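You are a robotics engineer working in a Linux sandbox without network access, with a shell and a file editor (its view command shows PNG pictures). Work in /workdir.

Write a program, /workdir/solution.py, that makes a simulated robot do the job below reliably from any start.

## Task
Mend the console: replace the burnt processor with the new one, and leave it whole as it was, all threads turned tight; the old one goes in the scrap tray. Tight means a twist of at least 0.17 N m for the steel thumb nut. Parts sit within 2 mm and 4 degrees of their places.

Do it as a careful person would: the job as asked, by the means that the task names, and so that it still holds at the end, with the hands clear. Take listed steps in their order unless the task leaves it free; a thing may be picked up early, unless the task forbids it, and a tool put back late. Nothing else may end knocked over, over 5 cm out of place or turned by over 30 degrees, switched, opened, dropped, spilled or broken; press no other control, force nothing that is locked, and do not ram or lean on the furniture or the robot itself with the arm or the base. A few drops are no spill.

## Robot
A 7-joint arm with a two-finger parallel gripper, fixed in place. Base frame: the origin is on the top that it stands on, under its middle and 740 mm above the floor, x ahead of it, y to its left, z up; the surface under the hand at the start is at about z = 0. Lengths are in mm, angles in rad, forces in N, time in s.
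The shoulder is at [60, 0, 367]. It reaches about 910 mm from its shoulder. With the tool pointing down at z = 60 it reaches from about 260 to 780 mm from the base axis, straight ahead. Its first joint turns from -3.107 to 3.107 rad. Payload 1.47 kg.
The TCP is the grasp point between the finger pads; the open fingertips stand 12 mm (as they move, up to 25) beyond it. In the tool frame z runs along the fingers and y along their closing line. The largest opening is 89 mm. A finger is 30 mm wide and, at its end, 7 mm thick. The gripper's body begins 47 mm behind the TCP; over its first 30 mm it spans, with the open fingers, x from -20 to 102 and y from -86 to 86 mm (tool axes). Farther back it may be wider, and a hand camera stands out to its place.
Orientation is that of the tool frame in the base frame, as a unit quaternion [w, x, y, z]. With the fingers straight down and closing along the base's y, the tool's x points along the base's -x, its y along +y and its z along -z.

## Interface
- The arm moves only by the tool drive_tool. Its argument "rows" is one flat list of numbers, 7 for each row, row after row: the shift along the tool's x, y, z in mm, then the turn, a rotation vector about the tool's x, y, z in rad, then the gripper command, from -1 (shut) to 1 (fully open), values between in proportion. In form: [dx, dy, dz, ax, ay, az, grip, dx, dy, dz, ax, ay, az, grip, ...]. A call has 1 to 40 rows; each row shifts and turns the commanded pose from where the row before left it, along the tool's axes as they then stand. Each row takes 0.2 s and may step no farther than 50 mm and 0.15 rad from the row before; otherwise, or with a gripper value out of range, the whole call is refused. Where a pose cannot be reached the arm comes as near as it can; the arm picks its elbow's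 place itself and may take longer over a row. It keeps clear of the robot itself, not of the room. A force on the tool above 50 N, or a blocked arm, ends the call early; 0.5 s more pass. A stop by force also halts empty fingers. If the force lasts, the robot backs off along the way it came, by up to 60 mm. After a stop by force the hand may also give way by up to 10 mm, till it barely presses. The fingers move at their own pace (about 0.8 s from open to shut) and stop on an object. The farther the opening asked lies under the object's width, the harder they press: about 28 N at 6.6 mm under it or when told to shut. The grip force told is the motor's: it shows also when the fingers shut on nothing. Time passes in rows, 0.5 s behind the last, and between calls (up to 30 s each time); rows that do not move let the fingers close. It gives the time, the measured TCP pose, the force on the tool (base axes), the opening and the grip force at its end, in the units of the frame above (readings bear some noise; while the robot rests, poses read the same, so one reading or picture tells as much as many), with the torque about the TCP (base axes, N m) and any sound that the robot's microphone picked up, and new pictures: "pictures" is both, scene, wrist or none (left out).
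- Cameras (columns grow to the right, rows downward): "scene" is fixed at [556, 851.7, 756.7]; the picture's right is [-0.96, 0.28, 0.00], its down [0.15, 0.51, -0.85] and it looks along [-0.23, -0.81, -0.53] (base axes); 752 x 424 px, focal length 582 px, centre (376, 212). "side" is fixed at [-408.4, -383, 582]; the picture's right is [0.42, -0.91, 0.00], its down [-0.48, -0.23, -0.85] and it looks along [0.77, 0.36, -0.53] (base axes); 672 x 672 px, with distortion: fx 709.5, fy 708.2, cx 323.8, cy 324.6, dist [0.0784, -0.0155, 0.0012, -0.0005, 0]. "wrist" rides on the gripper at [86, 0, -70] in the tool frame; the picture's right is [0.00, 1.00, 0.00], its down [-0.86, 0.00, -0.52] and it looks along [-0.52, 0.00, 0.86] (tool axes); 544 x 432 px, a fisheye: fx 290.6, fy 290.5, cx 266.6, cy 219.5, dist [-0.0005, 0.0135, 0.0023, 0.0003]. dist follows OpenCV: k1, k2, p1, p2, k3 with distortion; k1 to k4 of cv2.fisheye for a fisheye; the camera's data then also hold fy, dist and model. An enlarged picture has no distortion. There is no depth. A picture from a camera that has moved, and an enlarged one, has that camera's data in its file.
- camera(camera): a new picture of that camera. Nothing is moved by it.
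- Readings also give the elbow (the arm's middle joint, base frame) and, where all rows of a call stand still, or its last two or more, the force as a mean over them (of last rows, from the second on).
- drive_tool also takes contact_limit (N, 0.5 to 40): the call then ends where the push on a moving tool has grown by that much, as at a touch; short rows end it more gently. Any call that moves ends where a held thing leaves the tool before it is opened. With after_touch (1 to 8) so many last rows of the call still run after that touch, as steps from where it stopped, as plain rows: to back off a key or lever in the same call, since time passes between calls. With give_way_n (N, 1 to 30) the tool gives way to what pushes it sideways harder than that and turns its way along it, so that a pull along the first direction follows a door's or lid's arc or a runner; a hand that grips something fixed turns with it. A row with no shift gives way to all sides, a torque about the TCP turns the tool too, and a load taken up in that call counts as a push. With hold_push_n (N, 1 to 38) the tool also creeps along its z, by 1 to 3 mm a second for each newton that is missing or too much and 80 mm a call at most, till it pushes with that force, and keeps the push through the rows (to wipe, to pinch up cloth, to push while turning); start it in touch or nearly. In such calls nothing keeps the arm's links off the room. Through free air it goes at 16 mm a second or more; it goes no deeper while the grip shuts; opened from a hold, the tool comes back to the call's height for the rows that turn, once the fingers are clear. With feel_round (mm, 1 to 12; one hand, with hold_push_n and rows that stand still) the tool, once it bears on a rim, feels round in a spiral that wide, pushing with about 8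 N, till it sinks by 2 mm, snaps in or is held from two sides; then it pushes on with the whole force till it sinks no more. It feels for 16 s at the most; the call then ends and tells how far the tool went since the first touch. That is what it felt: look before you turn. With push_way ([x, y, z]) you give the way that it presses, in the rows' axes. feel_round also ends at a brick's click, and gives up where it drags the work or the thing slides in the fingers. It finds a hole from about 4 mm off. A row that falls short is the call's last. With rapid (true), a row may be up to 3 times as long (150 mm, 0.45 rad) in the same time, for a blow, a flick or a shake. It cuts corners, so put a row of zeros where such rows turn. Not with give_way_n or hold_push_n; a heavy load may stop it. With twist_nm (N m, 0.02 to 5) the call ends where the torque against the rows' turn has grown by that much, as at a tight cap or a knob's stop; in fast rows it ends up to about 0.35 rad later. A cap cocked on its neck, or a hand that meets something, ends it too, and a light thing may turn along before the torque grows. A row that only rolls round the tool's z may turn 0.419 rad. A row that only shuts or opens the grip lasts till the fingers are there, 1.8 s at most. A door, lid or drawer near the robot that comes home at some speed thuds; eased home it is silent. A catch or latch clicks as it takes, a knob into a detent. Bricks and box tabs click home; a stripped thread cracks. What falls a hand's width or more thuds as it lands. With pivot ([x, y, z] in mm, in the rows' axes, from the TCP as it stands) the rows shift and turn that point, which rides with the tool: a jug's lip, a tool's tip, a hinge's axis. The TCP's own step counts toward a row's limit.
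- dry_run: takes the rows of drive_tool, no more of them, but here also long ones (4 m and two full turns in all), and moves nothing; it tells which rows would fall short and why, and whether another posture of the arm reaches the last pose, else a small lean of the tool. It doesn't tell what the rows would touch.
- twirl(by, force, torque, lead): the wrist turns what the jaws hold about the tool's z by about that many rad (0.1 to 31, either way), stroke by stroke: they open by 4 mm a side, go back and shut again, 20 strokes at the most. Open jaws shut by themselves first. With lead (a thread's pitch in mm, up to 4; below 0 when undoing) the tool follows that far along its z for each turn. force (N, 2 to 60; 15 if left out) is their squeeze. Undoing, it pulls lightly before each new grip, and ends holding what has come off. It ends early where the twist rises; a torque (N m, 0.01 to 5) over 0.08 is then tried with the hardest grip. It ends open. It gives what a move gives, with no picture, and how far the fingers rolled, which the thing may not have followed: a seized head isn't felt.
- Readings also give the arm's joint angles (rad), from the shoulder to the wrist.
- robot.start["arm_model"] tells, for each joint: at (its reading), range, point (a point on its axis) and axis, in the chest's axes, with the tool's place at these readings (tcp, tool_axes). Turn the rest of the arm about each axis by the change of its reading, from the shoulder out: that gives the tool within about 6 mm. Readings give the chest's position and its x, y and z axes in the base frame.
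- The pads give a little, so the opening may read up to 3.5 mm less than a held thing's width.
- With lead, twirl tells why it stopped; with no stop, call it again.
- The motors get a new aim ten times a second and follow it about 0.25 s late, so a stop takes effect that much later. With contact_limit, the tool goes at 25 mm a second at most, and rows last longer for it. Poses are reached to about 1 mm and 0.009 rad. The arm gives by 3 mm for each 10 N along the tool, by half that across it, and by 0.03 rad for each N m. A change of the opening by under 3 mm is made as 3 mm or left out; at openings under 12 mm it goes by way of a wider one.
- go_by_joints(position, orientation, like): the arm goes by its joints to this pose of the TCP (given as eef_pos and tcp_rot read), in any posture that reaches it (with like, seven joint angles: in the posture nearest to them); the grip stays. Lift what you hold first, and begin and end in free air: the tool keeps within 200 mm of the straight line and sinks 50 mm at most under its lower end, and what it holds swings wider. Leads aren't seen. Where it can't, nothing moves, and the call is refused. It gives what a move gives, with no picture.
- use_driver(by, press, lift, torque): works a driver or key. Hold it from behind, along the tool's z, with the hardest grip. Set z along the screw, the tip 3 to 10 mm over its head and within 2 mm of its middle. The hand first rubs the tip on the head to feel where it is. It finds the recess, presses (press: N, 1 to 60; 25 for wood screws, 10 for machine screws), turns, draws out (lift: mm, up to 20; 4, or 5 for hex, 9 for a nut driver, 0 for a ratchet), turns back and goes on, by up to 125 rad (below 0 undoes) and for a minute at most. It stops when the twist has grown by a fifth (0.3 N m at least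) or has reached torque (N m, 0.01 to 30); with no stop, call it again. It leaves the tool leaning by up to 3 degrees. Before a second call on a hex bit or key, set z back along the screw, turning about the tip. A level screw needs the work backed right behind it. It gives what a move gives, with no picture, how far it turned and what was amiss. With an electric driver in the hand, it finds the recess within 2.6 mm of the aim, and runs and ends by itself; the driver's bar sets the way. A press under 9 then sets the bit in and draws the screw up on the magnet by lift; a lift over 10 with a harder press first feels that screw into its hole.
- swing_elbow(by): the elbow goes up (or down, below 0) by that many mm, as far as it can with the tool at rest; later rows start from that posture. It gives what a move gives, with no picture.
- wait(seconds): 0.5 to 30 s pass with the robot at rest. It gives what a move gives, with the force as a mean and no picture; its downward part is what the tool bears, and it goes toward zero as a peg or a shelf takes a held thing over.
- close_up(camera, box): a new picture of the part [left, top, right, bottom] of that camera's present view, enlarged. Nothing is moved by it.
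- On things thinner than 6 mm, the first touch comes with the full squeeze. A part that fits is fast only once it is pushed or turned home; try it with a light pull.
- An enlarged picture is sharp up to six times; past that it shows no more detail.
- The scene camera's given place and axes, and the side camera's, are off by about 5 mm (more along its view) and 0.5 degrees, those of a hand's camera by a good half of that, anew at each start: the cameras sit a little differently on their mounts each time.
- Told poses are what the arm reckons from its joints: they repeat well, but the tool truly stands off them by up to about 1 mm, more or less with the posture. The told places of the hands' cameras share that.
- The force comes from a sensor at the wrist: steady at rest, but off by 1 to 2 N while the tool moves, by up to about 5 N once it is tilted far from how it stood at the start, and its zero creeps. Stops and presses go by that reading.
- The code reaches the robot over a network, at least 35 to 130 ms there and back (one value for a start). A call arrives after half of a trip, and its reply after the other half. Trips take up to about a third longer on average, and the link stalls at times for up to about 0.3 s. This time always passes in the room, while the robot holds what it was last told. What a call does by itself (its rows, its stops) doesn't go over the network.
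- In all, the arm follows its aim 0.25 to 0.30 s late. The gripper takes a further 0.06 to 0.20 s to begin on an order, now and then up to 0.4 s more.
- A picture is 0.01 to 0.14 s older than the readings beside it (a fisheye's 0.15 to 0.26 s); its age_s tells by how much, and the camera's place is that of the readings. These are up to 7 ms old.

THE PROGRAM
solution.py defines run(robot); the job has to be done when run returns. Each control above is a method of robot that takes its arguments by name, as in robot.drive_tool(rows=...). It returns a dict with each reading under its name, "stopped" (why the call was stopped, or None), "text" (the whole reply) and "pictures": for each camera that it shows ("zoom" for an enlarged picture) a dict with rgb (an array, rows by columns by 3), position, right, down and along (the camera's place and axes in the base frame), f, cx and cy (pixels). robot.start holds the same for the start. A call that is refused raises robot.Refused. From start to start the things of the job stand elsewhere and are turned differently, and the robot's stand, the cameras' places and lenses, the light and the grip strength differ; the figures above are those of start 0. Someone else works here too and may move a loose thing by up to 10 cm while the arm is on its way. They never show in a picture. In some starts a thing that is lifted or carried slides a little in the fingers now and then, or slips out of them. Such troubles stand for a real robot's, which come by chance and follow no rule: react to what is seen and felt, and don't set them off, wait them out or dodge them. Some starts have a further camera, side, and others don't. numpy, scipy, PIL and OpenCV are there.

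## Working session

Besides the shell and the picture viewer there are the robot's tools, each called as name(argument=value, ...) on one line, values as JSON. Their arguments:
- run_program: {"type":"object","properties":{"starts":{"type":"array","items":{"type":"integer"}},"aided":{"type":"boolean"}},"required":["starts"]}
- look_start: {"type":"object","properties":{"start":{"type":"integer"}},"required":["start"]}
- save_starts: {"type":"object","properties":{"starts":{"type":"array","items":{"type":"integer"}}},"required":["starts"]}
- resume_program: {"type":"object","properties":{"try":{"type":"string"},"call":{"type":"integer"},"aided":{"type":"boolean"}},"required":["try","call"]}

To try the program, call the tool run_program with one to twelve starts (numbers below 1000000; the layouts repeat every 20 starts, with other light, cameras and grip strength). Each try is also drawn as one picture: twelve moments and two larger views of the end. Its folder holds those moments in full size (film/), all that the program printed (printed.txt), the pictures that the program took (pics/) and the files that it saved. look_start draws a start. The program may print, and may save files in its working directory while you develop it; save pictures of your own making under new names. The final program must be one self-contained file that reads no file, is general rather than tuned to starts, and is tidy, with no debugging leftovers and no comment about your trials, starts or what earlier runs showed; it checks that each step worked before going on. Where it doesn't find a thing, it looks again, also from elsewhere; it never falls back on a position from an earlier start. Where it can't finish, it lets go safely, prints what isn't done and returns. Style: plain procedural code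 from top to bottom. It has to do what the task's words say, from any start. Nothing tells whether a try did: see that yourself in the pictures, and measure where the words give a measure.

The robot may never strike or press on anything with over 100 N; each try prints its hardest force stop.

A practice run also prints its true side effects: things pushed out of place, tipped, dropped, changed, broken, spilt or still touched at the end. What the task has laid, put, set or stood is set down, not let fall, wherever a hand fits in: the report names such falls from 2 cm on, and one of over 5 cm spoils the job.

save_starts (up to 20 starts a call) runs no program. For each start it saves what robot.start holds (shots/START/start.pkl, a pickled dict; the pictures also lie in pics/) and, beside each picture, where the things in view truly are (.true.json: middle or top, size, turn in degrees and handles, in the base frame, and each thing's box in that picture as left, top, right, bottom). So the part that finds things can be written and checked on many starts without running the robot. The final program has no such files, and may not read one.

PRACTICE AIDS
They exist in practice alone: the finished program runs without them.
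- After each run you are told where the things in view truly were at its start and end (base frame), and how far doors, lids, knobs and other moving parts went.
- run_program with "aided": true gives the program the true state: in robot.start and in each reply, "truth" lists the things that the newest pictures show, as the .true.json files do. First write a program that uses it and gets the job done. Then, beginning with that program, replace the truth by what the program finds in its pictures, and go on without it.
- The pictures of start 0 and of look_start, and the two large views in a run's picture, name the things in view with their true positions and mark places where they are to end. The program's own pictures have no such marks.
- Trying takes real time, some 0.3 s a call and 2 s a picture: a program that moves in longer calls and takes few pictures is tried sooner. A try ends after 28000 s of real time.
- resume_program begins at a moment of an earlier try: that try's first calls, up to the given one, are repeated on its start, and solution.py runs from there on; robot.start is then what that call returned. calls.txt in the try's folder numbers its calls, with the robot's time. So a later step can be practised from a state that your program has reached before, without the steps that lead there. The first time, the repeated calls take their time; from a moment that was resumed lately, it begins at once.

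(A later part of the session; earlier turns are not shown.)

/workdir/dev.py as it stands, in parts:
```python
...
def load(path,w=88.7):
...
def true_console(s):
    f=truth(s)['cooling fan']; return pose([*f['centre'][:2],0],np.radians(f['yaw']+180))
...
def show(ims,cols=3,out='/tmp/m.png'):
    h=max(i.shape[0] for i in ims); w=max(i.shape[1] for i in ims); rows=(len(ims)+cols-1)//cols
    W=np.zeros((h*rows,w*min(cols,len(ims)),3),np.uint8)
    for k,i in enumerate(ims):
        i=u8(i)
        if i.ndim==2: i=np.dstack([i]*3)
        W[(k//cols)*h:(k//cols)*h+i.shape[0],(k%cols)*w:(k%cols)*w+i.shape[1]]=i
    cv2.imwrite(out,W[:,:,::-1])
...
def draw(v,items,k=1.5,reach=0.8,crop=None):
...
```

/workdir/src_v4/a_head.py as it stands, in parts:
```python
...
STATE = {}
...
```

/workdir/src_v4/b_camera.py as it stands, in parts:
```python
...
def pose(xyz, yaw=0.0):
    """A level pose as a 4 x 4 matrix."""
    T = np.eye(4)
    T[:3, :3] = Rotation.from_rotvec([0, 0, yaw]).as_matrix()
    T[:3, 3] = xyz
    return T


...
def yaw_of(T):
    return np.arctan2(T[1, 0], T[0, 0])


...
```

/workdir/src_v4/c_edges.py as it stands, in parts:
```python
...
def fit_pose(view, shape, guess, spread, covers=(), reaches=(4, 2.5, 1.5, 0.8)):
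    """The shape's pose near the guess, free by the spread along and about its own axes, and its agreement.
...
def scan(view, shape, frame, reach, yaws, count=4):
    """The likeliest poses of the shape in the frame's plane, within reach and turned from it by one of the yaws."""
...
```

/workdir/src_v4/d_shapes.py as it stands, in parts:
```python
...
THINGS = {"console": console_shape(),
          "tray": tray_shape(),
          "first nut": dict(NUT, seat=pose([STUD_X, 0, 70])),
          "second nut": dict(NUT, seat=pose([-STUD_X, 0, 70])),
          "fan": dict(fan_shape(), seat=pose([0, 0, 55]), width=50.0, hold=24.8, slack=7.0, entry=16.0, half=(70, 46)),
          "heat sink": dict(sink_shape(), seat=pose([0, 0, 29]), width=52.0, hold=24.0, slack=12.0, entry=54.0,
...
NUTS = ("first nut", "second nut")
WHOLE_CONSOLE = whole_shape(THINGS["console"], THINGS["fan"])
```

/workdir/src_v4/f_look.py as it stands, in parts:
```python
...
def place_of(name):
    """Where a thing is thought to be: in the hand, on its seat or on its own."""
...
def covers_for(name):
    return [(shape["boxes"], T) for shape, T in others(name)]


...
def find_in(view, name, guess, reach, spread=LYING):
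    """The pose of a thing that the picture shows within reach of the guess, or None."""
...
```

```bash
cd /workdir && cat mont.py; cat dbg.py; cat x_slip.py; cat x_short.py; cat build.py
```

```text
import sys
from PIL import Image, ImageDraw
def mont(files,out,w=450,cols=3):
    ims=[Image.open(f).convert('RGB') for f in files]
    ims=[im.resize((w,int(im.height*w/im.width)),Image.LANCZOS) for im in ims]
    h=max(i.height for i in ims); rows=(len(ims)+cols-1)//cols
    W=Image.new('RGB',(w*min(cols,len(ims)),h*rows))
    for i,im in enumerate(ims):
        ImageDraw.Draw(im).text((3,3),files[i].split('/')[-1],fill=(255,255,0))
        W.paste(im,((i%cols)*w,(i//cols)*h))
    W.save(out)
if __name__=='__main__':
    import glob
    run=sys.argv[1]; w=int(sys.argv[2]); cols=int(sys.argv[3])
    d=glob.glob(f'/workdir/runs/{run}*')[0]
    files=[sorted(glob.glob(f'{d}/pics/{int(n):03d}_*.png'))[-1] if n.isdigit() else glob.glob(f'{d}/{n}')[0] for n in sys.argv[4:]]
    mont(files,'/tmp/m.png',w,cols)


# ======== development logging (not part of the final program)
import time as _time, traceback as _tb
_LOG = open("log.txt", "w"); _D = dict(depth=0, t=0.0, n=0, truth={})
def _f(x):
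    if isinstance(x, np.ndarray) and x.shape == (4, 4):
        if x[2, 2] < -0.3: return f"H({x[0,3]:.1f},{x[1,3]:.1f},{x[2,3]:.1f} h{np.degrees(heading_of(x)):.1f} l{np.degrees(lean_of(x)):.1f})"
        return f"P({x[0,3]:.1f},{x[1,3]:.1f},{x[2,3]:.1f} y{np.degrees(yaw_of(x)):.1f} t{np.degrees(tilt_of(x)):.1f})"
    if isinstance(x, np.ndarray): return str(np.round(x, 1).tolist()) if x.size < 8 else "arr"
    if isinstance(x, (float, np.floating)): return f"{x:.2f}"
    if isinstance(x, dict): return ""
    if isinstance(x, (list, tuple)): return "[" + " ".join(_f(y) for y in x[:6]) + "]" if len(x) < 7 else f"[{len(x)}]"
    if isinstance(x, (str, int, bool, np.bool_)) or x is None: return str(x)[:40]
    return ""
def _log(s): _LOG.write(f"{_D['n']:4d} {_D['t']:6.1f} " + "." * _D["depth"] + s + "\n"); _LOG.flush()
def _wrap(name, head=False, extra=None):
    fn = globals()[name]
    def w(*a, **k):
        sig = " ".join(s for s in map(_f, a[:3]) if s)
        if head: _log(f"> {name} {sig}")
        _D["depth"] += 1
        try: r = fn(*a, **k)
        finally: _D["depth"] -= 1
        _log(f"< {name} {sig} = {_f(r)} {extra(r, *a) if extra else ''}")
        return r
    w.__name__ = name
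    globals()[name] = w
_TN = {"fan": "cooling fan", "first nut": "steel thumb nut", "second nut": "steel thumb nut", "console": "open console", "tray": "scrap tray"}
def _tr(name): return " ".join(f"T{t.get('centre', t.get('top'))}y{t['yaw']}t{t.get('tilt')}" for t in _D["truth"].get(_TN.get(name, name), []))
for _n in ("find_console", "survey", "take_off", "scrap", "put_on", "tighten", "run_down", "back_off", "pick", "unscrew", "turn_nut", "park", "put_in_tray", "put_on_seat", "search", "withdraw"): _wrap(_n, True)
_wrap("calibrate", True, lambda r, *a: f"{np.round(STATE['mount_error'][:3,3],2)} {np.round(Rotation.from_matrix(STATE['mount_error'][:3,:3]).as_rotvec()*1000,1)} {_f(place_of('console'))} {_tr('fan')} bias {np.round(STATE['bias'],2)}")
for _n in ("locate", "sight_on_seat"): _wrap(_n, False, lambda r, robot, name: f"q{_D.get('q')} " + _tr(name))
_wrap("sight", False, lambda r, robot, name, *a: f"q{_D.get('q')}")
for _n in ("spot_in", "free_place", "sits_right", "lift", "set_down", "low_way", "twist_tight"): _wrap(_n)
_wrap("reach_for", False, lambda r, *a: f"{_f(STATE['tool'])} j3 {STATE['joints'][2]:.1f}")
_wrap("find_fallen", False, lambda r, v, name, *a: f"q{_D.get('q')} " + _tr(name))
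_wrap("measure_held", False, lambda r, *a: f"{np.round(STATE['in_hand'][:3,3],2)} {np.round(Rotation.from_matrix(STATE['in_hand'][:3,:3]@np.diag([1,-1,-1])).as_rotvec()*1000)} w{STATE['width']} q{_D.get('q')}")
_wrap("line_up", False, lambda r, robot, T: f"err {np.round(STATE['tool'][:3,3]-T[:3,3],2)} {np.round(Rotation.from_matrix(STATE['tool'][:3,:3]@T[:3,:3].T).as_rotvec()*1000)}")
_wrap("lower", False, lambda r, *a: f"{_f(STATE['tool'])} F{_D['F']} " + (_f(offset_from_seat(STATE['held'], place_of(STATE['held']))) if STATE['held'] else ""))
_sv = survey
def survey(robot):
    import pickle
    _sv(robot); pickle.dump({k: v for k, v in STATE.items() if k != "lens"}, open("state.pkl", "wb"))
_ag, _lw = agreement, look_at
def agreement(*a):
    q = _ag(*a); _D["q"] = (_D.get("q") or []) + [round(float(q), 2)]
    if len(_D["q"]) > 4: _D["q"] = _D["q"][:1] + [max(_D["q"][1:-2])] + _D["q"][-2:]
    return q
def look_at(*a, **k): _D["q"] = []; return _lw(*a, **k)
class _Robot:
    def __init__(s, r): s.r = r; s.start = r.start; s.Refused = r.Refused
    def __getattr__(s, name):
        def call(**k):
            _D["n"] += 1
            try: r = getattr(s.r, name)(**k)
            except s.Refused as e: _log(f"REFUSED {name} {e}"); raise
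            _D["t"] = r.get("time", _D["t"]); _D["F"] = r.get("ft_force", _D.get("F"))
            if r.get("truth"):
                for t in r["truth"]: _D["truth"][t["name"]] = [u for u in r["truth"] if u["name"] == t["name"]]
            skip = ("time", "eef_pos", "tcp_rot", "ft_", "mean force", "grip_w", "grasp_f", "joint", "elbow", "chest", "stops so far", "taken", "picture")
            ex = [l.replace("the force on the tool changed by as much as was asked; the commanded pose now lies on the row's line as far as the tool got", "touch")[:230] for l in r["text"].split("\n") if l and not l.startswith(skip)]
            if name in ("twirl", "go_by_joints", "swing_elbow", "dry_run") or (name == "drive_tool" and (ex or "hold_push_n" in k)):
                _log(f"! {name} {({a: b for a, b in k.items() if a in ('by', 'feel_round', 'hold_push_n', 'contact_limit')})} {r.get('eef_pos')} w{r.get('grip_width')} F{r.get('ft_force')} j{np.round(r.get('joint angles', [0]*7), 1)[[2,6]]} " + " | ".join(ex))
            return r
        return call
_run = run
def run(robot):
    try: _run(_Robot(robot))
    except Exception: _log(_tb.format_exc()); print(_tb.format_exc()[-600:])
    import pickle; pickle.dump({k: v for k, v in STATE.items() if k != "lens"}, open("end.pkl", "wb"))
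    if "bench" in STATE: cv2.imwrite("bench.png", STATE["bench"].astype(np.uint8)[::-1] * 255)
    print("t", _D["t"], "calls", _D["n"])
_lf, _gr, _RB = lift, get_ready, _Robot
_S = dict(at=None)
def get_ready(robot):
    _S["rng"] = np.random.default_rng(int(robot.start["pictures"]["wrist"]["rgb"].sum()) % 100000)
    _gr(robot)
def lift(robot, name, T):
    _S["at"] = _D["t"] + 1.1 + _S["rng"].uniform(1, 9.5) if _S["rng"].random() < 0.4 else None
    return _lf(robot, name, T)
def run_down(robot, name): pass
def back_off(robot, name): pass
def tighten(robot, name): pass
class _Robot(_RB):
    def drive_tool(s, **k):
        call = _RB.__getattr__(s, "drive_tool")
        if _S["at"] is None or STATE["held"] is None: return call(**k)
        rows = np.reshape(k["rows"], (-1, 7)).copy()
        if rows[0, 6] > -0.99: return call(**k)
        dur = np.maximum(0.2, np.linalg.norm(rows[:, :3], axis=1) / 25) if "contact_limit" in k else np.full(len(rows), 0.2)
        late = np.flatnonzero(_D["t"] + np.cumsum(dur) > _S["at"])
        if len(late) == 0 or not np.abs(rows[:, :6]).any(): return call(**k)
        _S["at"] = None
        rows = rows[:late[0] + 3]; rows[late[0]:, 6] = 2 * (STATE["width"] + 5) / FULL_OPENING - 1
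        k["rows"] = rows.ravel().tolist(); call(**k)
        s.wait(seconds=0.6)
        r = call(rows=[0, 0, 0, 0, 0, 0, -1]); r["stopped"] = "the held thing left the tool"
        s.camera(camera="wrist"); s.camera(camera="scene")
        _log(f"DROP {STATE['held']} at {r['eef_pos']} local {np.round(apply(np.linalg.inv(place_of('console')), r['eef_pos'])[:2])} w{r['grip_width']} {_tr(STATE['held'])}")
        return r
def take_off(robot, name):
    import pickle
    pickle.dump({k: v for k, v in STATE.items() if k != "lens"}, open("state.pkl", "wb"))
    raise Stuck("short")
import glob,sys
s='\n'.join(open(f).read().rstrip('\n')+'\n\n' for f in sorted(glob.glob('/workdir/src/*.py'))).rstrip('\n')+'\n'
if len(sys.argv)>1: s+=open('/workdir/dbg.py').read()
for f in sys.argv[2:]: s+=open(f).read()
open('/workdir/solution.py','w').write(s); compile(s,'solution.py','exec'); print(len(s.split('\n')),'lines')
```

```bash
cd /workdir && python3 mont.py 022_start121 420 3 0 4 7 18 22 26 30 34 39 43 53 57
```

```text
(no output)
```

View /tmp/m.png

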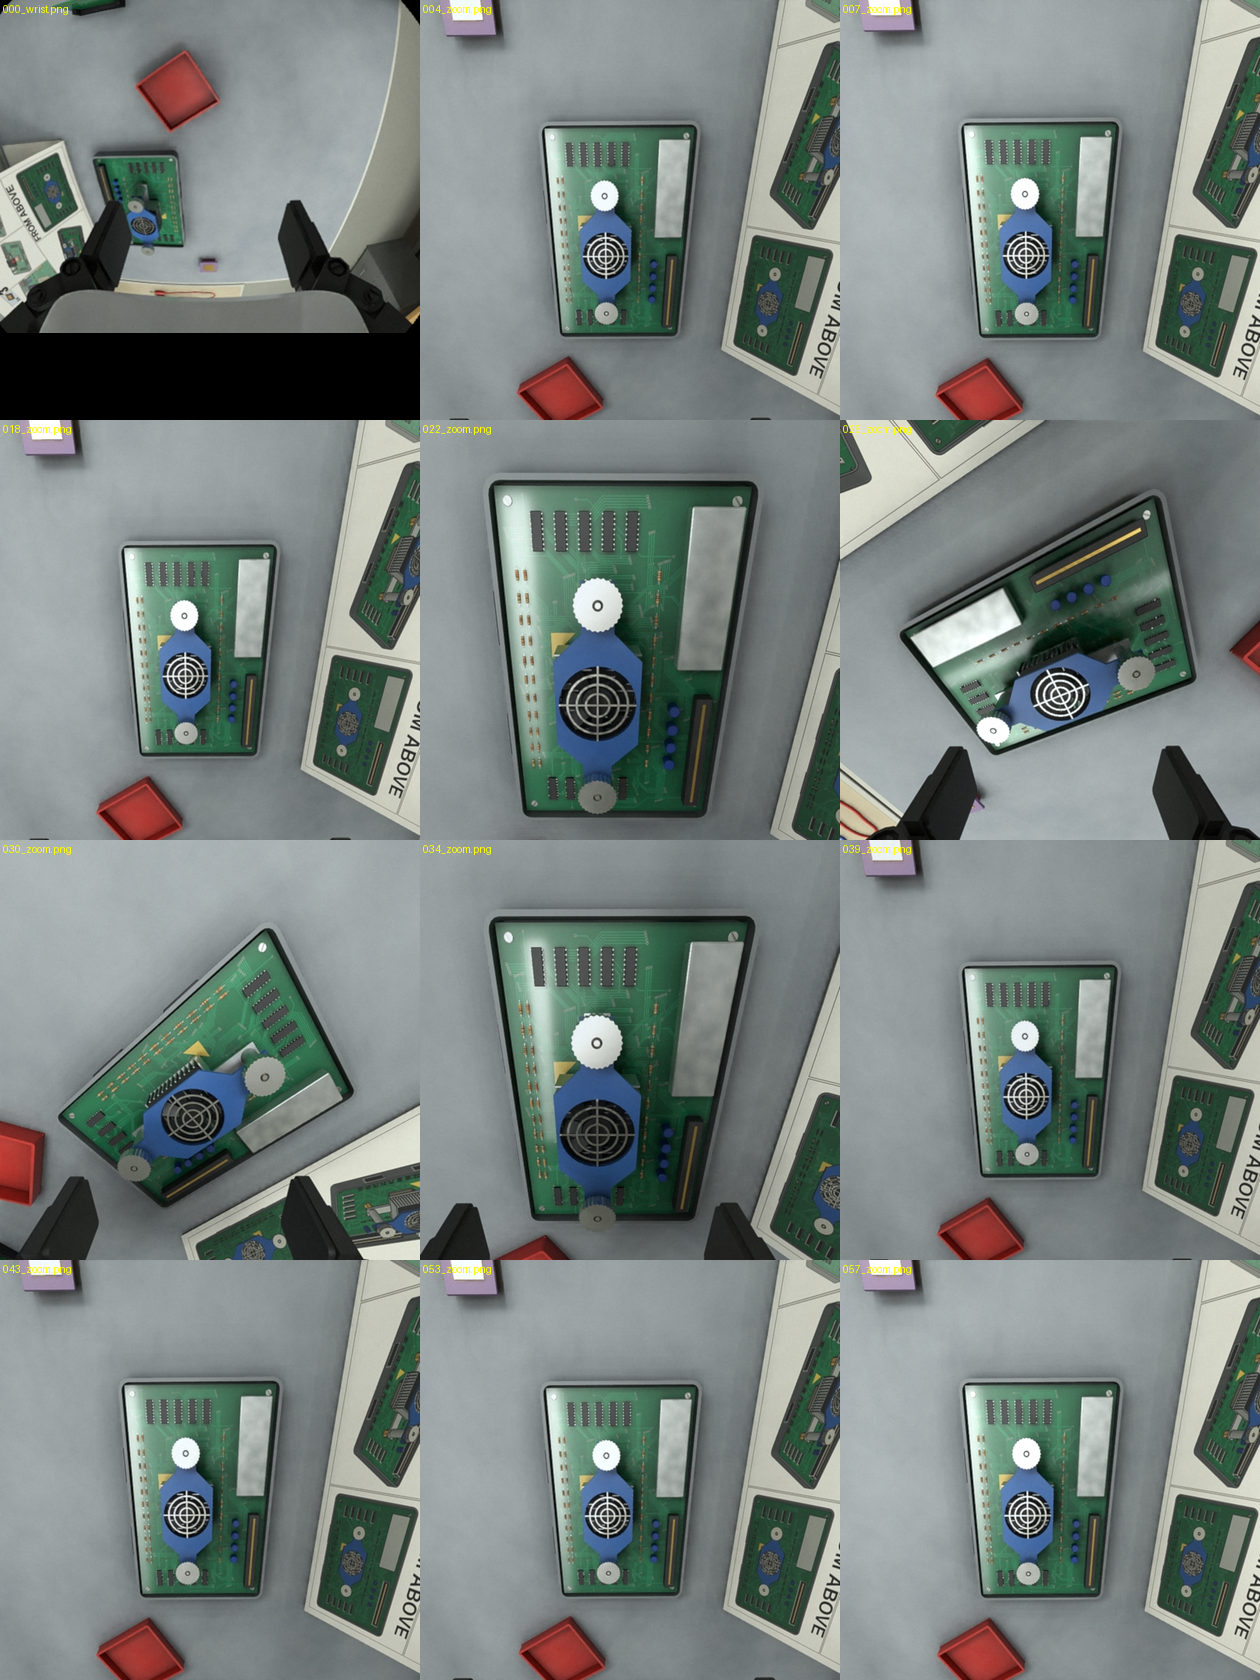

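```bash
cd /workdir && cat > t121.py <<'E'
exec(open('dev.py').read())
D='/workdir/runs/022_start121/pics/'
load(D+'000_wrist.png')
print(true_console(121)[:3,3], np.degrees(yaw_of(true_console(121))), STATE['cast'])
C=true_console(121)
ims=[]
for n in (4,18,39):
    v=load(D+f'{n:03d}_zoom.png')
    gs=scan(v, WHOLE_CONSOLE, pose([*C[:2,3],0]),180,np.arange(0,2*np.pi,0.05))
    for g in gs[:3]:
        T,q=fit_pose(v,WHOLE_CONSOLE,g,(5,5,3,.005,.005,.05))
        print(n,np.round(g[:3,3]),round(np.degrees(yaw_of(g))),np.round(T[:3,3],1),round(np.degrees(yaw_of(T)),1),round(q,2))
    T,q=fit_pose(v,WHOLE_CONSOLE,gs[0],(5,5,3,.005,.005,.05))
    if n==4: ims.append(draw(v,[(WHOLE_CONSOLE,T)],1.2))
STATE.update(places={'console':pose([526.3,-324.2,0],0.003)},seated={"fan", "heat sink", "burnt processor", *NUTS},held=None)
STATE["places"].update({name: place_of(name) for name in STATE["seated"]})
for n in (22,26,30,34):
    v=load(D+f'{n:03d}_zoom.png')
    T,q=fit_pose(v,THINGS['console'],place_of('console'),(5,5,5,.01,.01,.03),covers_for('console'))
    print(n,np.round(T[:3,3],1),round(np.degrees(yaw_of(T)),1),round(q,2), find_in(v,'console',place_of('console'),20,(5,5,5,.01,.01,.03)) is not None)
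    ims.append(draw(v,[(THINGS['console'],T,covers_for('console'))],1.2))
show(ims,2)
E
python3 t121.py
```

```text
[ 530. -324.    0.] 0.0 [0.9701835 1.0183487 1.0114679]
4 [ 530. -324.    0.] 0 [ 526.4 -324.    -9.1] 0.2 0.81
4 [ 528. -332.    0.] -5 [ 527.  -331.4   -1.7] -4.2 0.25
4 [ 522. -326.    0.] -180 [ 521.7 -324.6   -2. ] -178.3 0.2
18 [ 530. -324.    0.] 0 [ 526.2 -324.1   -8.9] 0.2 0.82
18 [ 528. -332.    0.] -5 [ 526.9 -331.4   -2. ] -4.3 0.25
18 [ 520. -324.    0.] 0 [ 516.9 -324.2   -9. ] 0.2 0.51
39 [ 530. -324.    0.] 0 [ 530.6 -323.8   -3.3] 0.1 0.26
39 [ 528. -332.    0.] -5 [ 527.  -331.3   -1.2] -4.3 0.25
39 [ 520. -324.    0.] 0 [ 516.8 -324.    -9.3] 0.2 0.49
22 [ 526.7 -324.1   -9. ] 0.2 0.87 True
26 [ 526.5 -322.4   -1.8] 0.4 0.42 False
30 [ 527.4 -326.6   -9.2] 0.2 0.93 True
34 [ 527.1 -324.2   -9. ] 0.2 0.86 True
```

View /tmp/m.png

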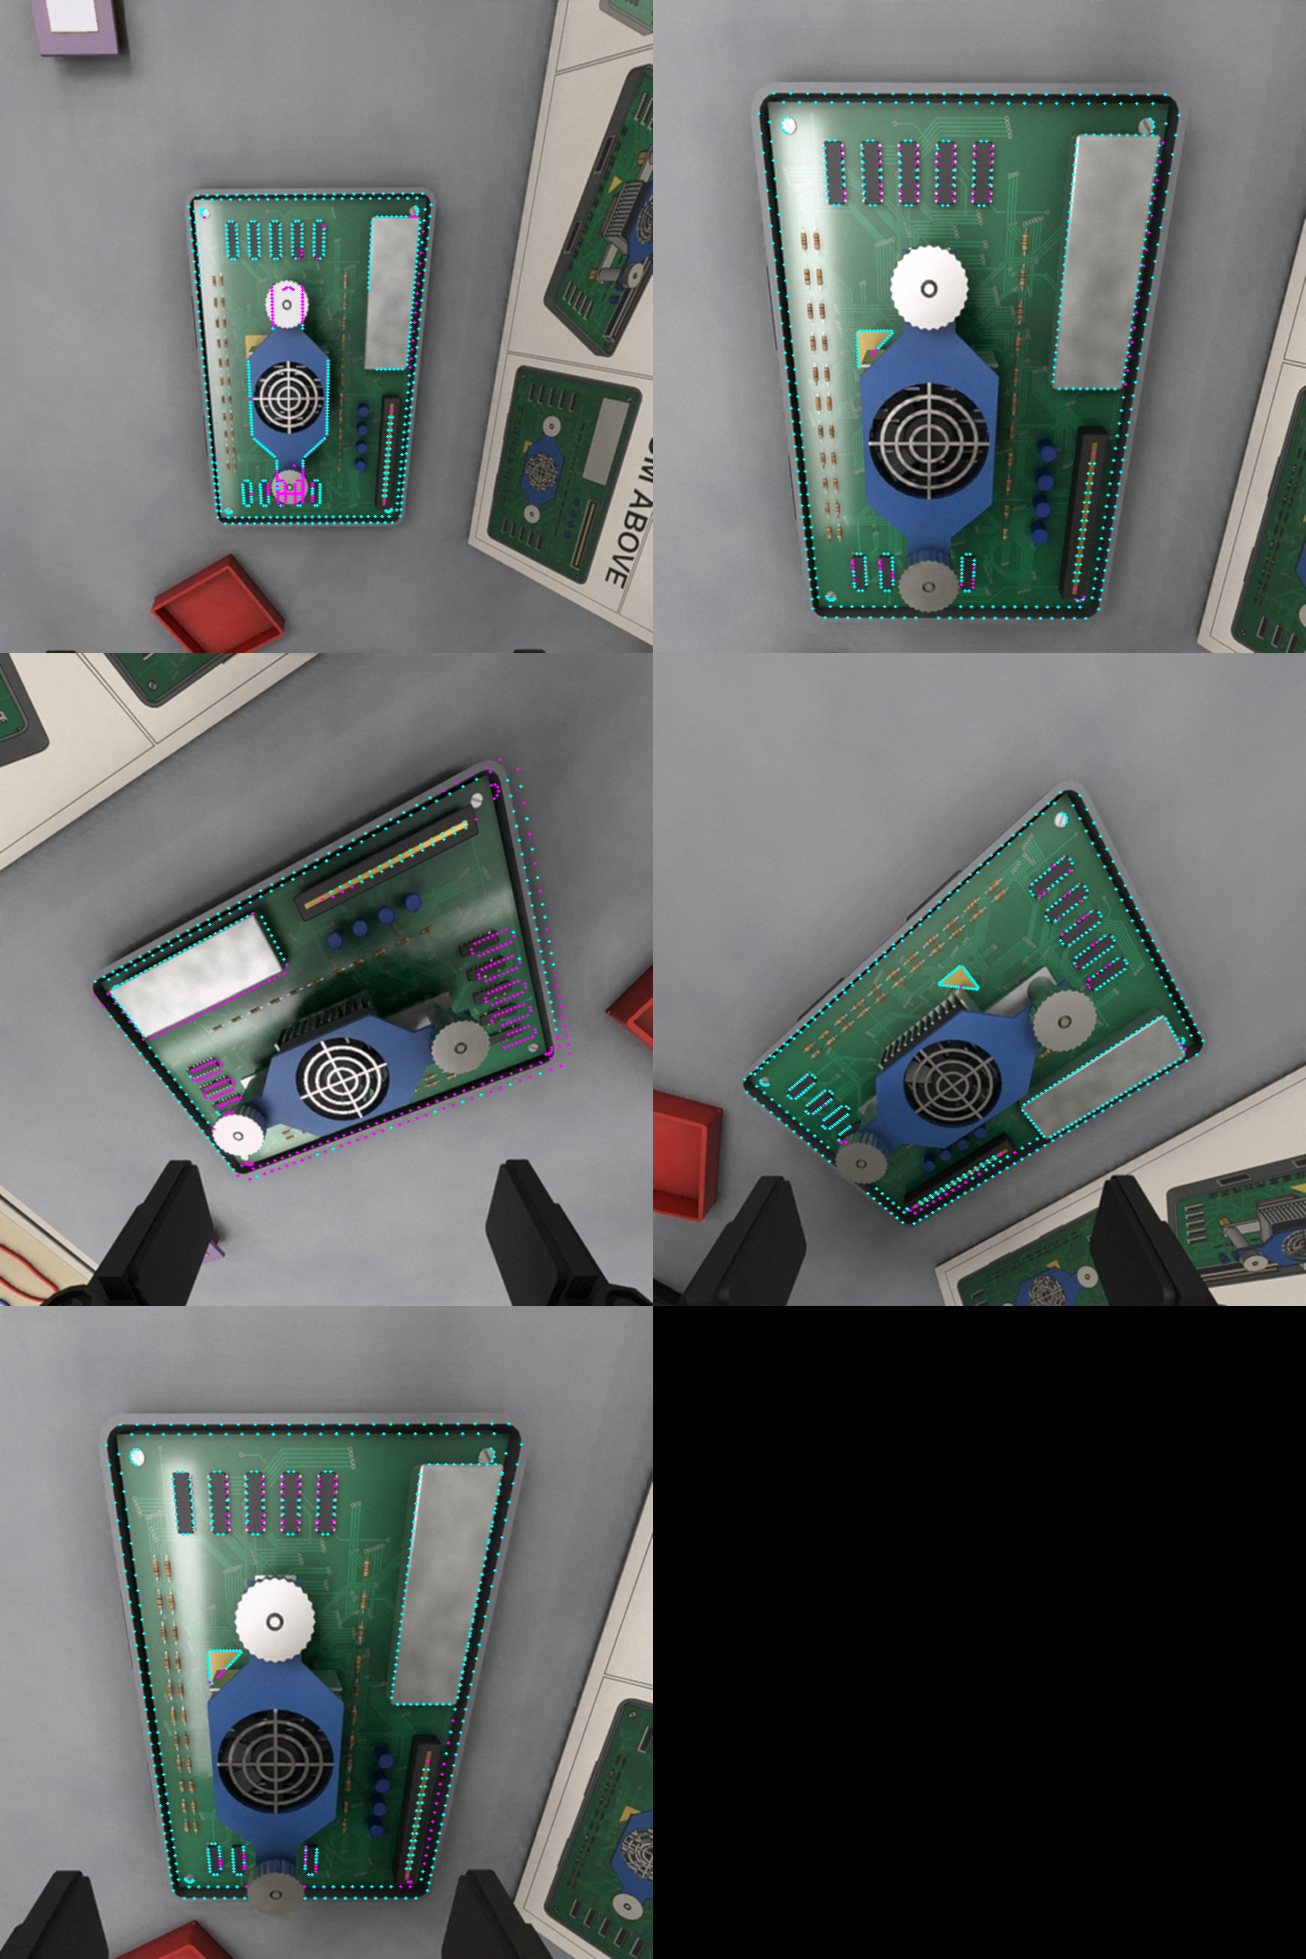

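```bash
cd /workdir; grep -h "< calibrate" runs/0{14,16,19,20,22}_*/log.txt | sed 's/.*None//' | python3 -c "
import sys,re,numpy as np
A=[]
for l in sys.stdin:
    a,b=[np.array(x.split(),float) for x in re.findall(r'\[([^\]]*)\]',l)[:2]]; A.append([*a,*b])
A=np.array(A); print(len(A)); print(A.mean(0).round(2)); print(A.std(0).round(2)); print(np.abs(A).max(0)); print(np.sort(A[:,2]))
"; for d in runs/0{14,16,19,20,22}_*; do n=$(grep -c "> find_console" $d/log.txt); c=$(grep "< find_console" $d/log.txt | head -1 | awk '{print $1}'); echo -n "$(basename $d):$n/$c "; done
```

```text
57
[ 0.1   0.51  0.86 -0.55 -0.59  0.76]
[1.64 1.62 3.44 3.69 3.6  4.08]
[ 4.29  3.52  9.82  8.8  13.1  19.1 ]
[-8.06 -4.43 -4.31 -4.08 -3.74 -3.47 -3.46 -2.62 -2.51 -2.38 -2.28 -1.81
 -1.76 -1.75 -1.43 -1.29 -1.23 -1.22 -0.88 -0.84 -0.26 -0.17 -0.12  0.03
  0.05  0.06  0.07  0.32  0.4   0.68  1.03  1.25  1.31  1.45  1.47  1.74
  1.81  1.83  2.3   2.71  2.94  3.18  3.19  3.37  3.39  3.4   4.13  4.16
  4.17  4.22  5.33  5.38  6.45  6.61  6.65  8.39  9.82]
014_start20:1/3 014_start23:1/4 014_start26:1/4 014_start28:1/4 014_start29:1/5 014_start31:1/4 014_start33:1/3 014_start37:1/3 014_start38:1/4 014_start39:1/4 016_start40:1/4 016_start41:1/5 016_start42:1/3 016_start43:1/4 016_start44:1/4 016_start45:1/4 016_start46:1/3 016_start47:1/3 016_start48:1/3 016_start49:1/3 016_start50:1/3 016_start51:1/3 019_start62:1/3 019_start63:1/4 019_start64:1/3 019_start65:1/4 019_start66:1/4 019_start67:1/3 019_start68:1/3 019_start69:1/4 019_start70:1/4 019_start71:1/3 019_start72:1/4 019_start73:1/3 020_start66:1/4 020_start74:1/3 020_start75:1/4 020_start76:1/4 020_start77:1/3 020_start78:1/3 020_start79:1/3 020_start80:1/4 020_start81:1/4 020_start83:1/3 020_start86:1/3 020_start88:1/3 022_start120:1/4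 022_start121:2/14 022_start122:1/3 022_start123:1/3 022_start124:1/4 022_start125:1/3 022_start126:1/4 022_start127:1/4 022_start128:1/3 022_start130:1/5 022_start133:1/4 022_start138:1/4 
```

```bash
cd /workdir && grep -n -v "< sight console\|< sight_on" runs/022_start138/log.txt | cut -c1-260 | grep -n -B14 -A25 -i "above 50\|exceed\|force on the tool was\|stopped: the force" | head -90
```

```text
(no output)
```

```bash
cd /workdir && grep -v "< sight console\|< sight_on" runs/022_start138/log.txt | cut -c1-280 | sed -n '/DROP fan/,$p' | head -70
```

```text
 500  771.4 ....DROP fan at [310.4, 290.5, 139.9] local [211. -34.] w0.0 T[315.0, 289.0, 8.0]y-67.0t0
 500  771.4 ...< lower -105.30 6 = False H(309.7,290.9,139.9 h117.9 l-0.2) F[-0.2, 0.1, 1.3] [214.28 60.34 0.51]
 502  774.0 ...< lower -0.20 6 = True H(309.8,290.6,140.8 h117.9 l-0.2) F[-0.3, -0.1, 1.0] 
 502  774.0 ..< lift fan P(309.8,290.6,0.0 y118.1 t0.0) = False 
 502  774.0 .< pick fan = False 
 502  774.0 .> pick fan
 505  779.9 ....< sight fan P(309.8,290.6,0.0 y118.1 t0.0) = P(314.2,288.8,0.0 y112.4 t0.0) q[0.25, 1.0, 1.0, 1.0]
 505  779.9 ...< locate fan = P(314.2,288.8,0.0 y112.4 t0.0) q[0.25, 1.0, 1.0, 1.0] T[315.0, 289.0, 8.0]y-67.0t0
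 511  794.4 ...< line_up H(314.2,288.8,49.8 h112.4 l0.0) = None err [-0.13  0.01  0.1 ] [ 1.  2. -3.]
 512  796.4 ..< reach_for fan = P(314.2,288.8,0.0 y112.4 t0.0) H(314.5,288.8,24.6 h112.3 l0.1) j3 -0.6
 515  799.2 ...< measure_held [2 2 0.20] = True [ 0.1   0.31 24.67] [-2. -2.  5.] w50.0 q[0.99]
 516  800.5 ...< lower -10.00 6 = True H(313.9,289.2,34.8 h112.3 l-0.2) F[0.0, 0.3, 0.9] [212.94 -45.06 0.40]
 521  806.5 ....DROP fan at [315.1, 288.2, 101.8] local [208. -38.] w0.0 T[318.0, 292.0, 8.0]y-66.0t0
 521  806.5 ...< lower -105.20 6 = False H(314.4,288.6,101.8 h112.3 l-0.2) F[-0.1, -0.1, 1.6] [212.45 21.94 0.40]
 523  810.7 ...< lower -38.30 6 = True H(314.3,289.3,140.6 h112.3 l-0.1) F[-0.1, -0.2, 1.2] 
 523  810.7 ..< lift fan P(314.2,288.8,0.0 y112.4 t0.0) = False 
 523  810.7 .< pick fan = False 
 523  810.7 .> pick fan
 526  816.6 ....< sight fan P(314.2,288.8,0.0 y112.4 t0.0) = P(317.5,292.0,0.0 y113.9 t0.0) q[0.29, 1.0, 1.0, 1.0]
 526  816.6 ...< locate fan = P(317.5,292.0,0.0 y113.9 t0.0) q[0.29, 1.0, 1.0, 1.0] T[318.0, 292.0, 8.0]y-66.0t0
 537  835.9 ...< line_up H(317.5,292.0,49.8 h113.9 l0.0) = None err [0.29 0.17 0.5 ] [-3. -1. -1.]
 538  837.9 ..< reach_for fan = P(317.5,292.0,0.0 y113.9 t0.0) H(316.8,291.3,25.4 h113.7 l-0.2) j3 -0.6
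 541  840.8 ...< measure_held [2 2 0.20] = True [ 0.93  0.27 24.95] [2. 2. 6.] w50.0 q[0.99]
 542  842.2 ...< lower -10.00 6 = True H(316.6,290.9,34.6 h113.7 l-0.2) F[-0.1, 0.2, 0.9] [215.76 -45.54 0.42]
 543  847.2 ...< lower -105.40 6 = True H(316.5,292.0,140.6 h113.7 l-0.1) F[0.0, 0.1, 1.3] [216.87 60.46 0.42]
 543  847.2 ..< lift fan P(317.5,292.0,0.0 y113.9 t0.0) = True 
 543  847.2 .< pick fan = True 
 543  847.2 .> put_on_seat fan
 544  849.4 ..! drive_tool {} [319.8, 218.3, 141.1] w55.3 F[0.1, 0.0, 1.1] j[-0.9  1.4] heard: thud
 548  852.2 ..DROP fan at [319.6, 218.6, 141.0] local [139. -44.] w0.0 T[326.0, 227.0, 13.0]y-77.0t14
 550  854.9 ..< lower 0.90 6 = True H(319.0,219.0,140.9 h106.5 l-0.2) F[0.1, 0.0, 1.1] 
 550  854.9 .< put_on_seat fan = None 
 550  854.9 .> pick fan
 553  860.8 ....< sight fan P(318.9,219.9,0.0 y106.2 t0.0) = None q[0.13, 0.6, 0.16, 0.16]
 557  864.7 .....< sight fan P(325.0,227.8,3.0 y104.1 t0.0) = None q[0.6, 0.6, 0.34, 0.33]
 559  866.5 .....< sight fan P(326.9,219.7,3.0 y104.1 t0.0) = None q[0.33, 0.6, 0.31, 0.56]
 561  869.4 .....< sight fan P(323.1,233.8,18.0 y104.1 t0.0) = None q[0.6, 0.6, 0.24, 0.27]
 563  871.5 .....< sight fan P(325.0,225.8,18.0 y104.1 t0.0) = None q[0.34, 0.56, 0.32, 0.6]
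 563  871.5 ....< spot_in fan = None 
 563  871.5 ....> search fan
 568  880.9 ......< sight fan P(325.1,229.8,3.0 y101.1 t0.0) = P(325.5,229.4,8.0 y101.3 t0.3) q[0.75, 0.75, 0.57, 0.76]
 568  880.9 .....< spot_in fan = P(325.5,229.4,8.0 y101.3 t0.3) 
 568  880.9 ....< search fan = P(325.5,229.4,8.0 y101.3 t0.3) 
 571  888.7 ....< sight fan P(325.5,229.4,8.0 y101.3 t0.3) = None q[0.65, 0.65, 0.3, 0.31]
 575  892.7 .....< sight fan P(325.5,227.4,3.0 y104.1 t0.0) = None q[0.61, 0.61, 0.34, 0.28]
 577  894.5 .....< sight fan P(327.4,219.4,3.0 y101.1 t0.0) = None q[0.35, 0.64, 0.22, 0.46]
 579  897.0 .....< sight fan P(323.6,235.4,18.0 y101.1 t0.0) = None q[0.64, 0.64, 0.23, 0.31]
 581  898.8 .....< sight fan P(325.5,227.4,18.0 y104.1 t0.0) = None q[0.37, 0.62, 0.32, 0.6]
 581  898.8 ....< spot_in fan = None 
 581  898.8 ....> search fan
 586  907.2 ......< sight fan P(325.5,229.4,3.0 y101.1 t0.0) = P(325.3,227.6,0.0 y101.7 t0.0) q[0.74, 0.75, 0.61, 0.75]
 586  907.2 .....< spot_in fan = P(325.3,227.6,0.0 y101.7 t0.0) 
 586  907.2 ....< search fan = P(325.3,227.6,0.0 y101.7 t0.0) 
 589  915.2 ....< sight fan P(325.3,227.6,0.0 y101.7 t0.0) = None q[0.56, 0.56, 0.23, 0.29]
 593  919.8 .....< sight fan P(325.3,227.6,3.0 y104.1 t0.0) = None q[0.57, 0.58, 0.39, 0.29]
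 595  921.8 .....< sight fan P(327.2,219.6,3.0 y101.1 t0.0) = None q[0.35, 0.63, 0.2, 0.58]
 597  925.1 .....< sight fan P(323.4,235.6,18.0 y101.1 t0.0) = None q[0.61, 0.61, 0.19, 0.29]
 597  925.1 ....< spot_in fan = None 
 597  925.1 ....> search fan
 602  933.7 ......< sight fan P(325.3,229.6,3.0 y101.1 t0.0) = P(325.5,228.1,0.0 y101.8 t0.0) q[0.74, 0.74, 0.61, 0.74]
 602  933.7 .....< spot_in fan = P(325.5,228.1,0.0 y101.8 t0.0) 
 602  933.7 ....< search fan = P(325.5,228.1,0.0 y101.8 t0.0) 
 605  941.7 ....< sight fan P(325.5,228.1,0.0 y101.8 t0.0) = None q[0.59, 0.59, 0.26, 0.29]
 609  946.1 .....< sight fan P(325.5,228.1,3.0 y101.1 t0.0) = None q[0.61, 0.61, 0.31, 0.3]
 611  948.3 .....< sight fan P(327.4,220.1,3.0 y101.1 t0.0) = None q[0.32, 0.65, 0.19, 0.58]
 613  951.4 .....< sight fan P(323.6,234.2,18.0 y104.1 t0.0) = None q[0.59, 0.62, 0.25, 0.3]
 615  953.4 .....< sight fan P(325.5,226.1,18.0 y104.1 t0.0) = None q[0.36, 0.61, 0.33, 0.6]
 615  953.4 ....< spot_in fan = None 
 615  953.4 ....> search fan
 620  962.3 ......< sight fan P(325.5,228.1,3.0 y101.1 t0.0) = P(325.2,227.6,0.0 y101.7 t0.0) q[0.75, 0.75, 0.61, 0.75]
```

```bash
cd /workdir && grep "! " runs/022_start138/log.txt | grep -v "touch$" | cut -c1-330 | tail -12; ls runs/022_start138; grep -c . runs/022_start138/calls.txt; cat runs/022_start138/printed.txt; grep -n "stops so far" -r runs/022_start138/*.txt | head
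```

```text
 144  229.6 ....! drive_tool {'contact_limit': 3} [236.3, 325.7, 25.2] w24.0 F[0.3, -0.2, 0.6] j[ 0.1 -0.1] stopped in row 9: the force on the tool changed by as much as was asked; the commanded pose now lies on the row's line, as far along as the tool got
 265  404.6 ....! drive_tool {'contact_limit': 3} [218.0, -202.7, 25.8] w24.5 F[0.2, -0.4, 0.6] j[ 0.3 -2.9] stopped in row 8: the force on the tool changed by as much as was asked; the commanded pose now lies on the row's line, as far along as the tool got
 290  441.2 ...! drive_tool {} [309.9, 291.2, 140.3] w32.5 F[0.0, -0.4, 0.7] j[ 0.2 -0.7] heard: thud | stopped in row 10: the held thing left the tool; the commanded pose is now the measured one
 315  483.2 ....! drive_tool {'contact_limit': 3} [64.7, 291.6, 28.8] w52.0 F[0.0, -0.4, 1.0] j[0.1 0.7] stopped in row 8: the force on the tool changed by as much as was asked; the commanded pose now lies on the row's line, as far along as the tool got
 378  573.7 ...! drive_tool {'contact_limit': 4} [283.5, 79.6, 45.3] w58.0 F[0.0, 0.0, 2.2] j[ 0.1 -1.2] stopped in row 7: the force on the tool changed by as much as was asked; the commanded pose now lies on the row's line, as far along as the tool got
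 379  575.0 ..! drive_tool {} [282.6, 78.8, 49.8] w44.0 F[1.0, -2.1, 4.1] j[ 0.1 -1.2] stopped in row 1: the force on the tool passed its limit at 86 N (the readings are from after the stop); the commanded pose is now the measured one
 428  648.4 ...! drive_tool {'contact_limit': 4} [273.0, 79.4, 41.8] w44.0 F[0.2, 0.1, 1.6] j[-0.2 -0.9] stopped in row 5: the force on the tool changed by as much as was asked; the commanded pose now lies on the row's line, as far along as the tool got
 431  651.3 ...! drive_tool {'contact_limit': 12} [273.2, 79.4, 41.6] w44.0 F[-0.1, 0.2, 1.5] j[-0.2 -0.9] stopped in row 5: the force on the tool changed by as much as was asked; the commanded pose now lies on the row's line, as far along as the tool got
 433  654.5 ...! drive_tool {'contact_limit': 6} [278.1, 88.3, 41.2] w53.6 F[0.1, -0.6, 1.3] j[-0.3 -0.6] stopped in row 3: the force on the tool changed by as much as was asked; the commanded pose now lies on the row's line, as far along as the tool got
 474  724.8 ...! drive_tool {'contact_limit': 4} [273.8, 80.6, 53.4] w52.0 F[0.0, -0.4, 3.4] j[-0.5  0.8] stopped in row 31: the force on the tool changed by as much as was asked; the commanded pose now lies on the row's line, as far along as the tool got
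 496  768.8 ....! drive_tool {'contact_limit': 6} [310.5, 290.5, 140.1] w55.3 F[-0.2, 0.0, 1.1] j[-0.8  1.4] heard: thud
 544  849.4 ..! drive_tool {} [319.8, 218.3, 141.1] w55.3 F[0.1, 0.0, 1.1] j[-0.9  1.4] heard: thud
bench.png
calls.txt
end.pkl
film
film.png
log.txt
pics
printed.txt
solution.py
state.pkl
653
Stopped: the fan could not be located. Not done: put on the fan, put on the first nut, run down the first nut, back off the first nut, put on the second nut, run down the second nut, tighten the second nut, tighten the first nut, tighten the second nut, scrap the burnt processor.
t 1018.4 calls 653
```

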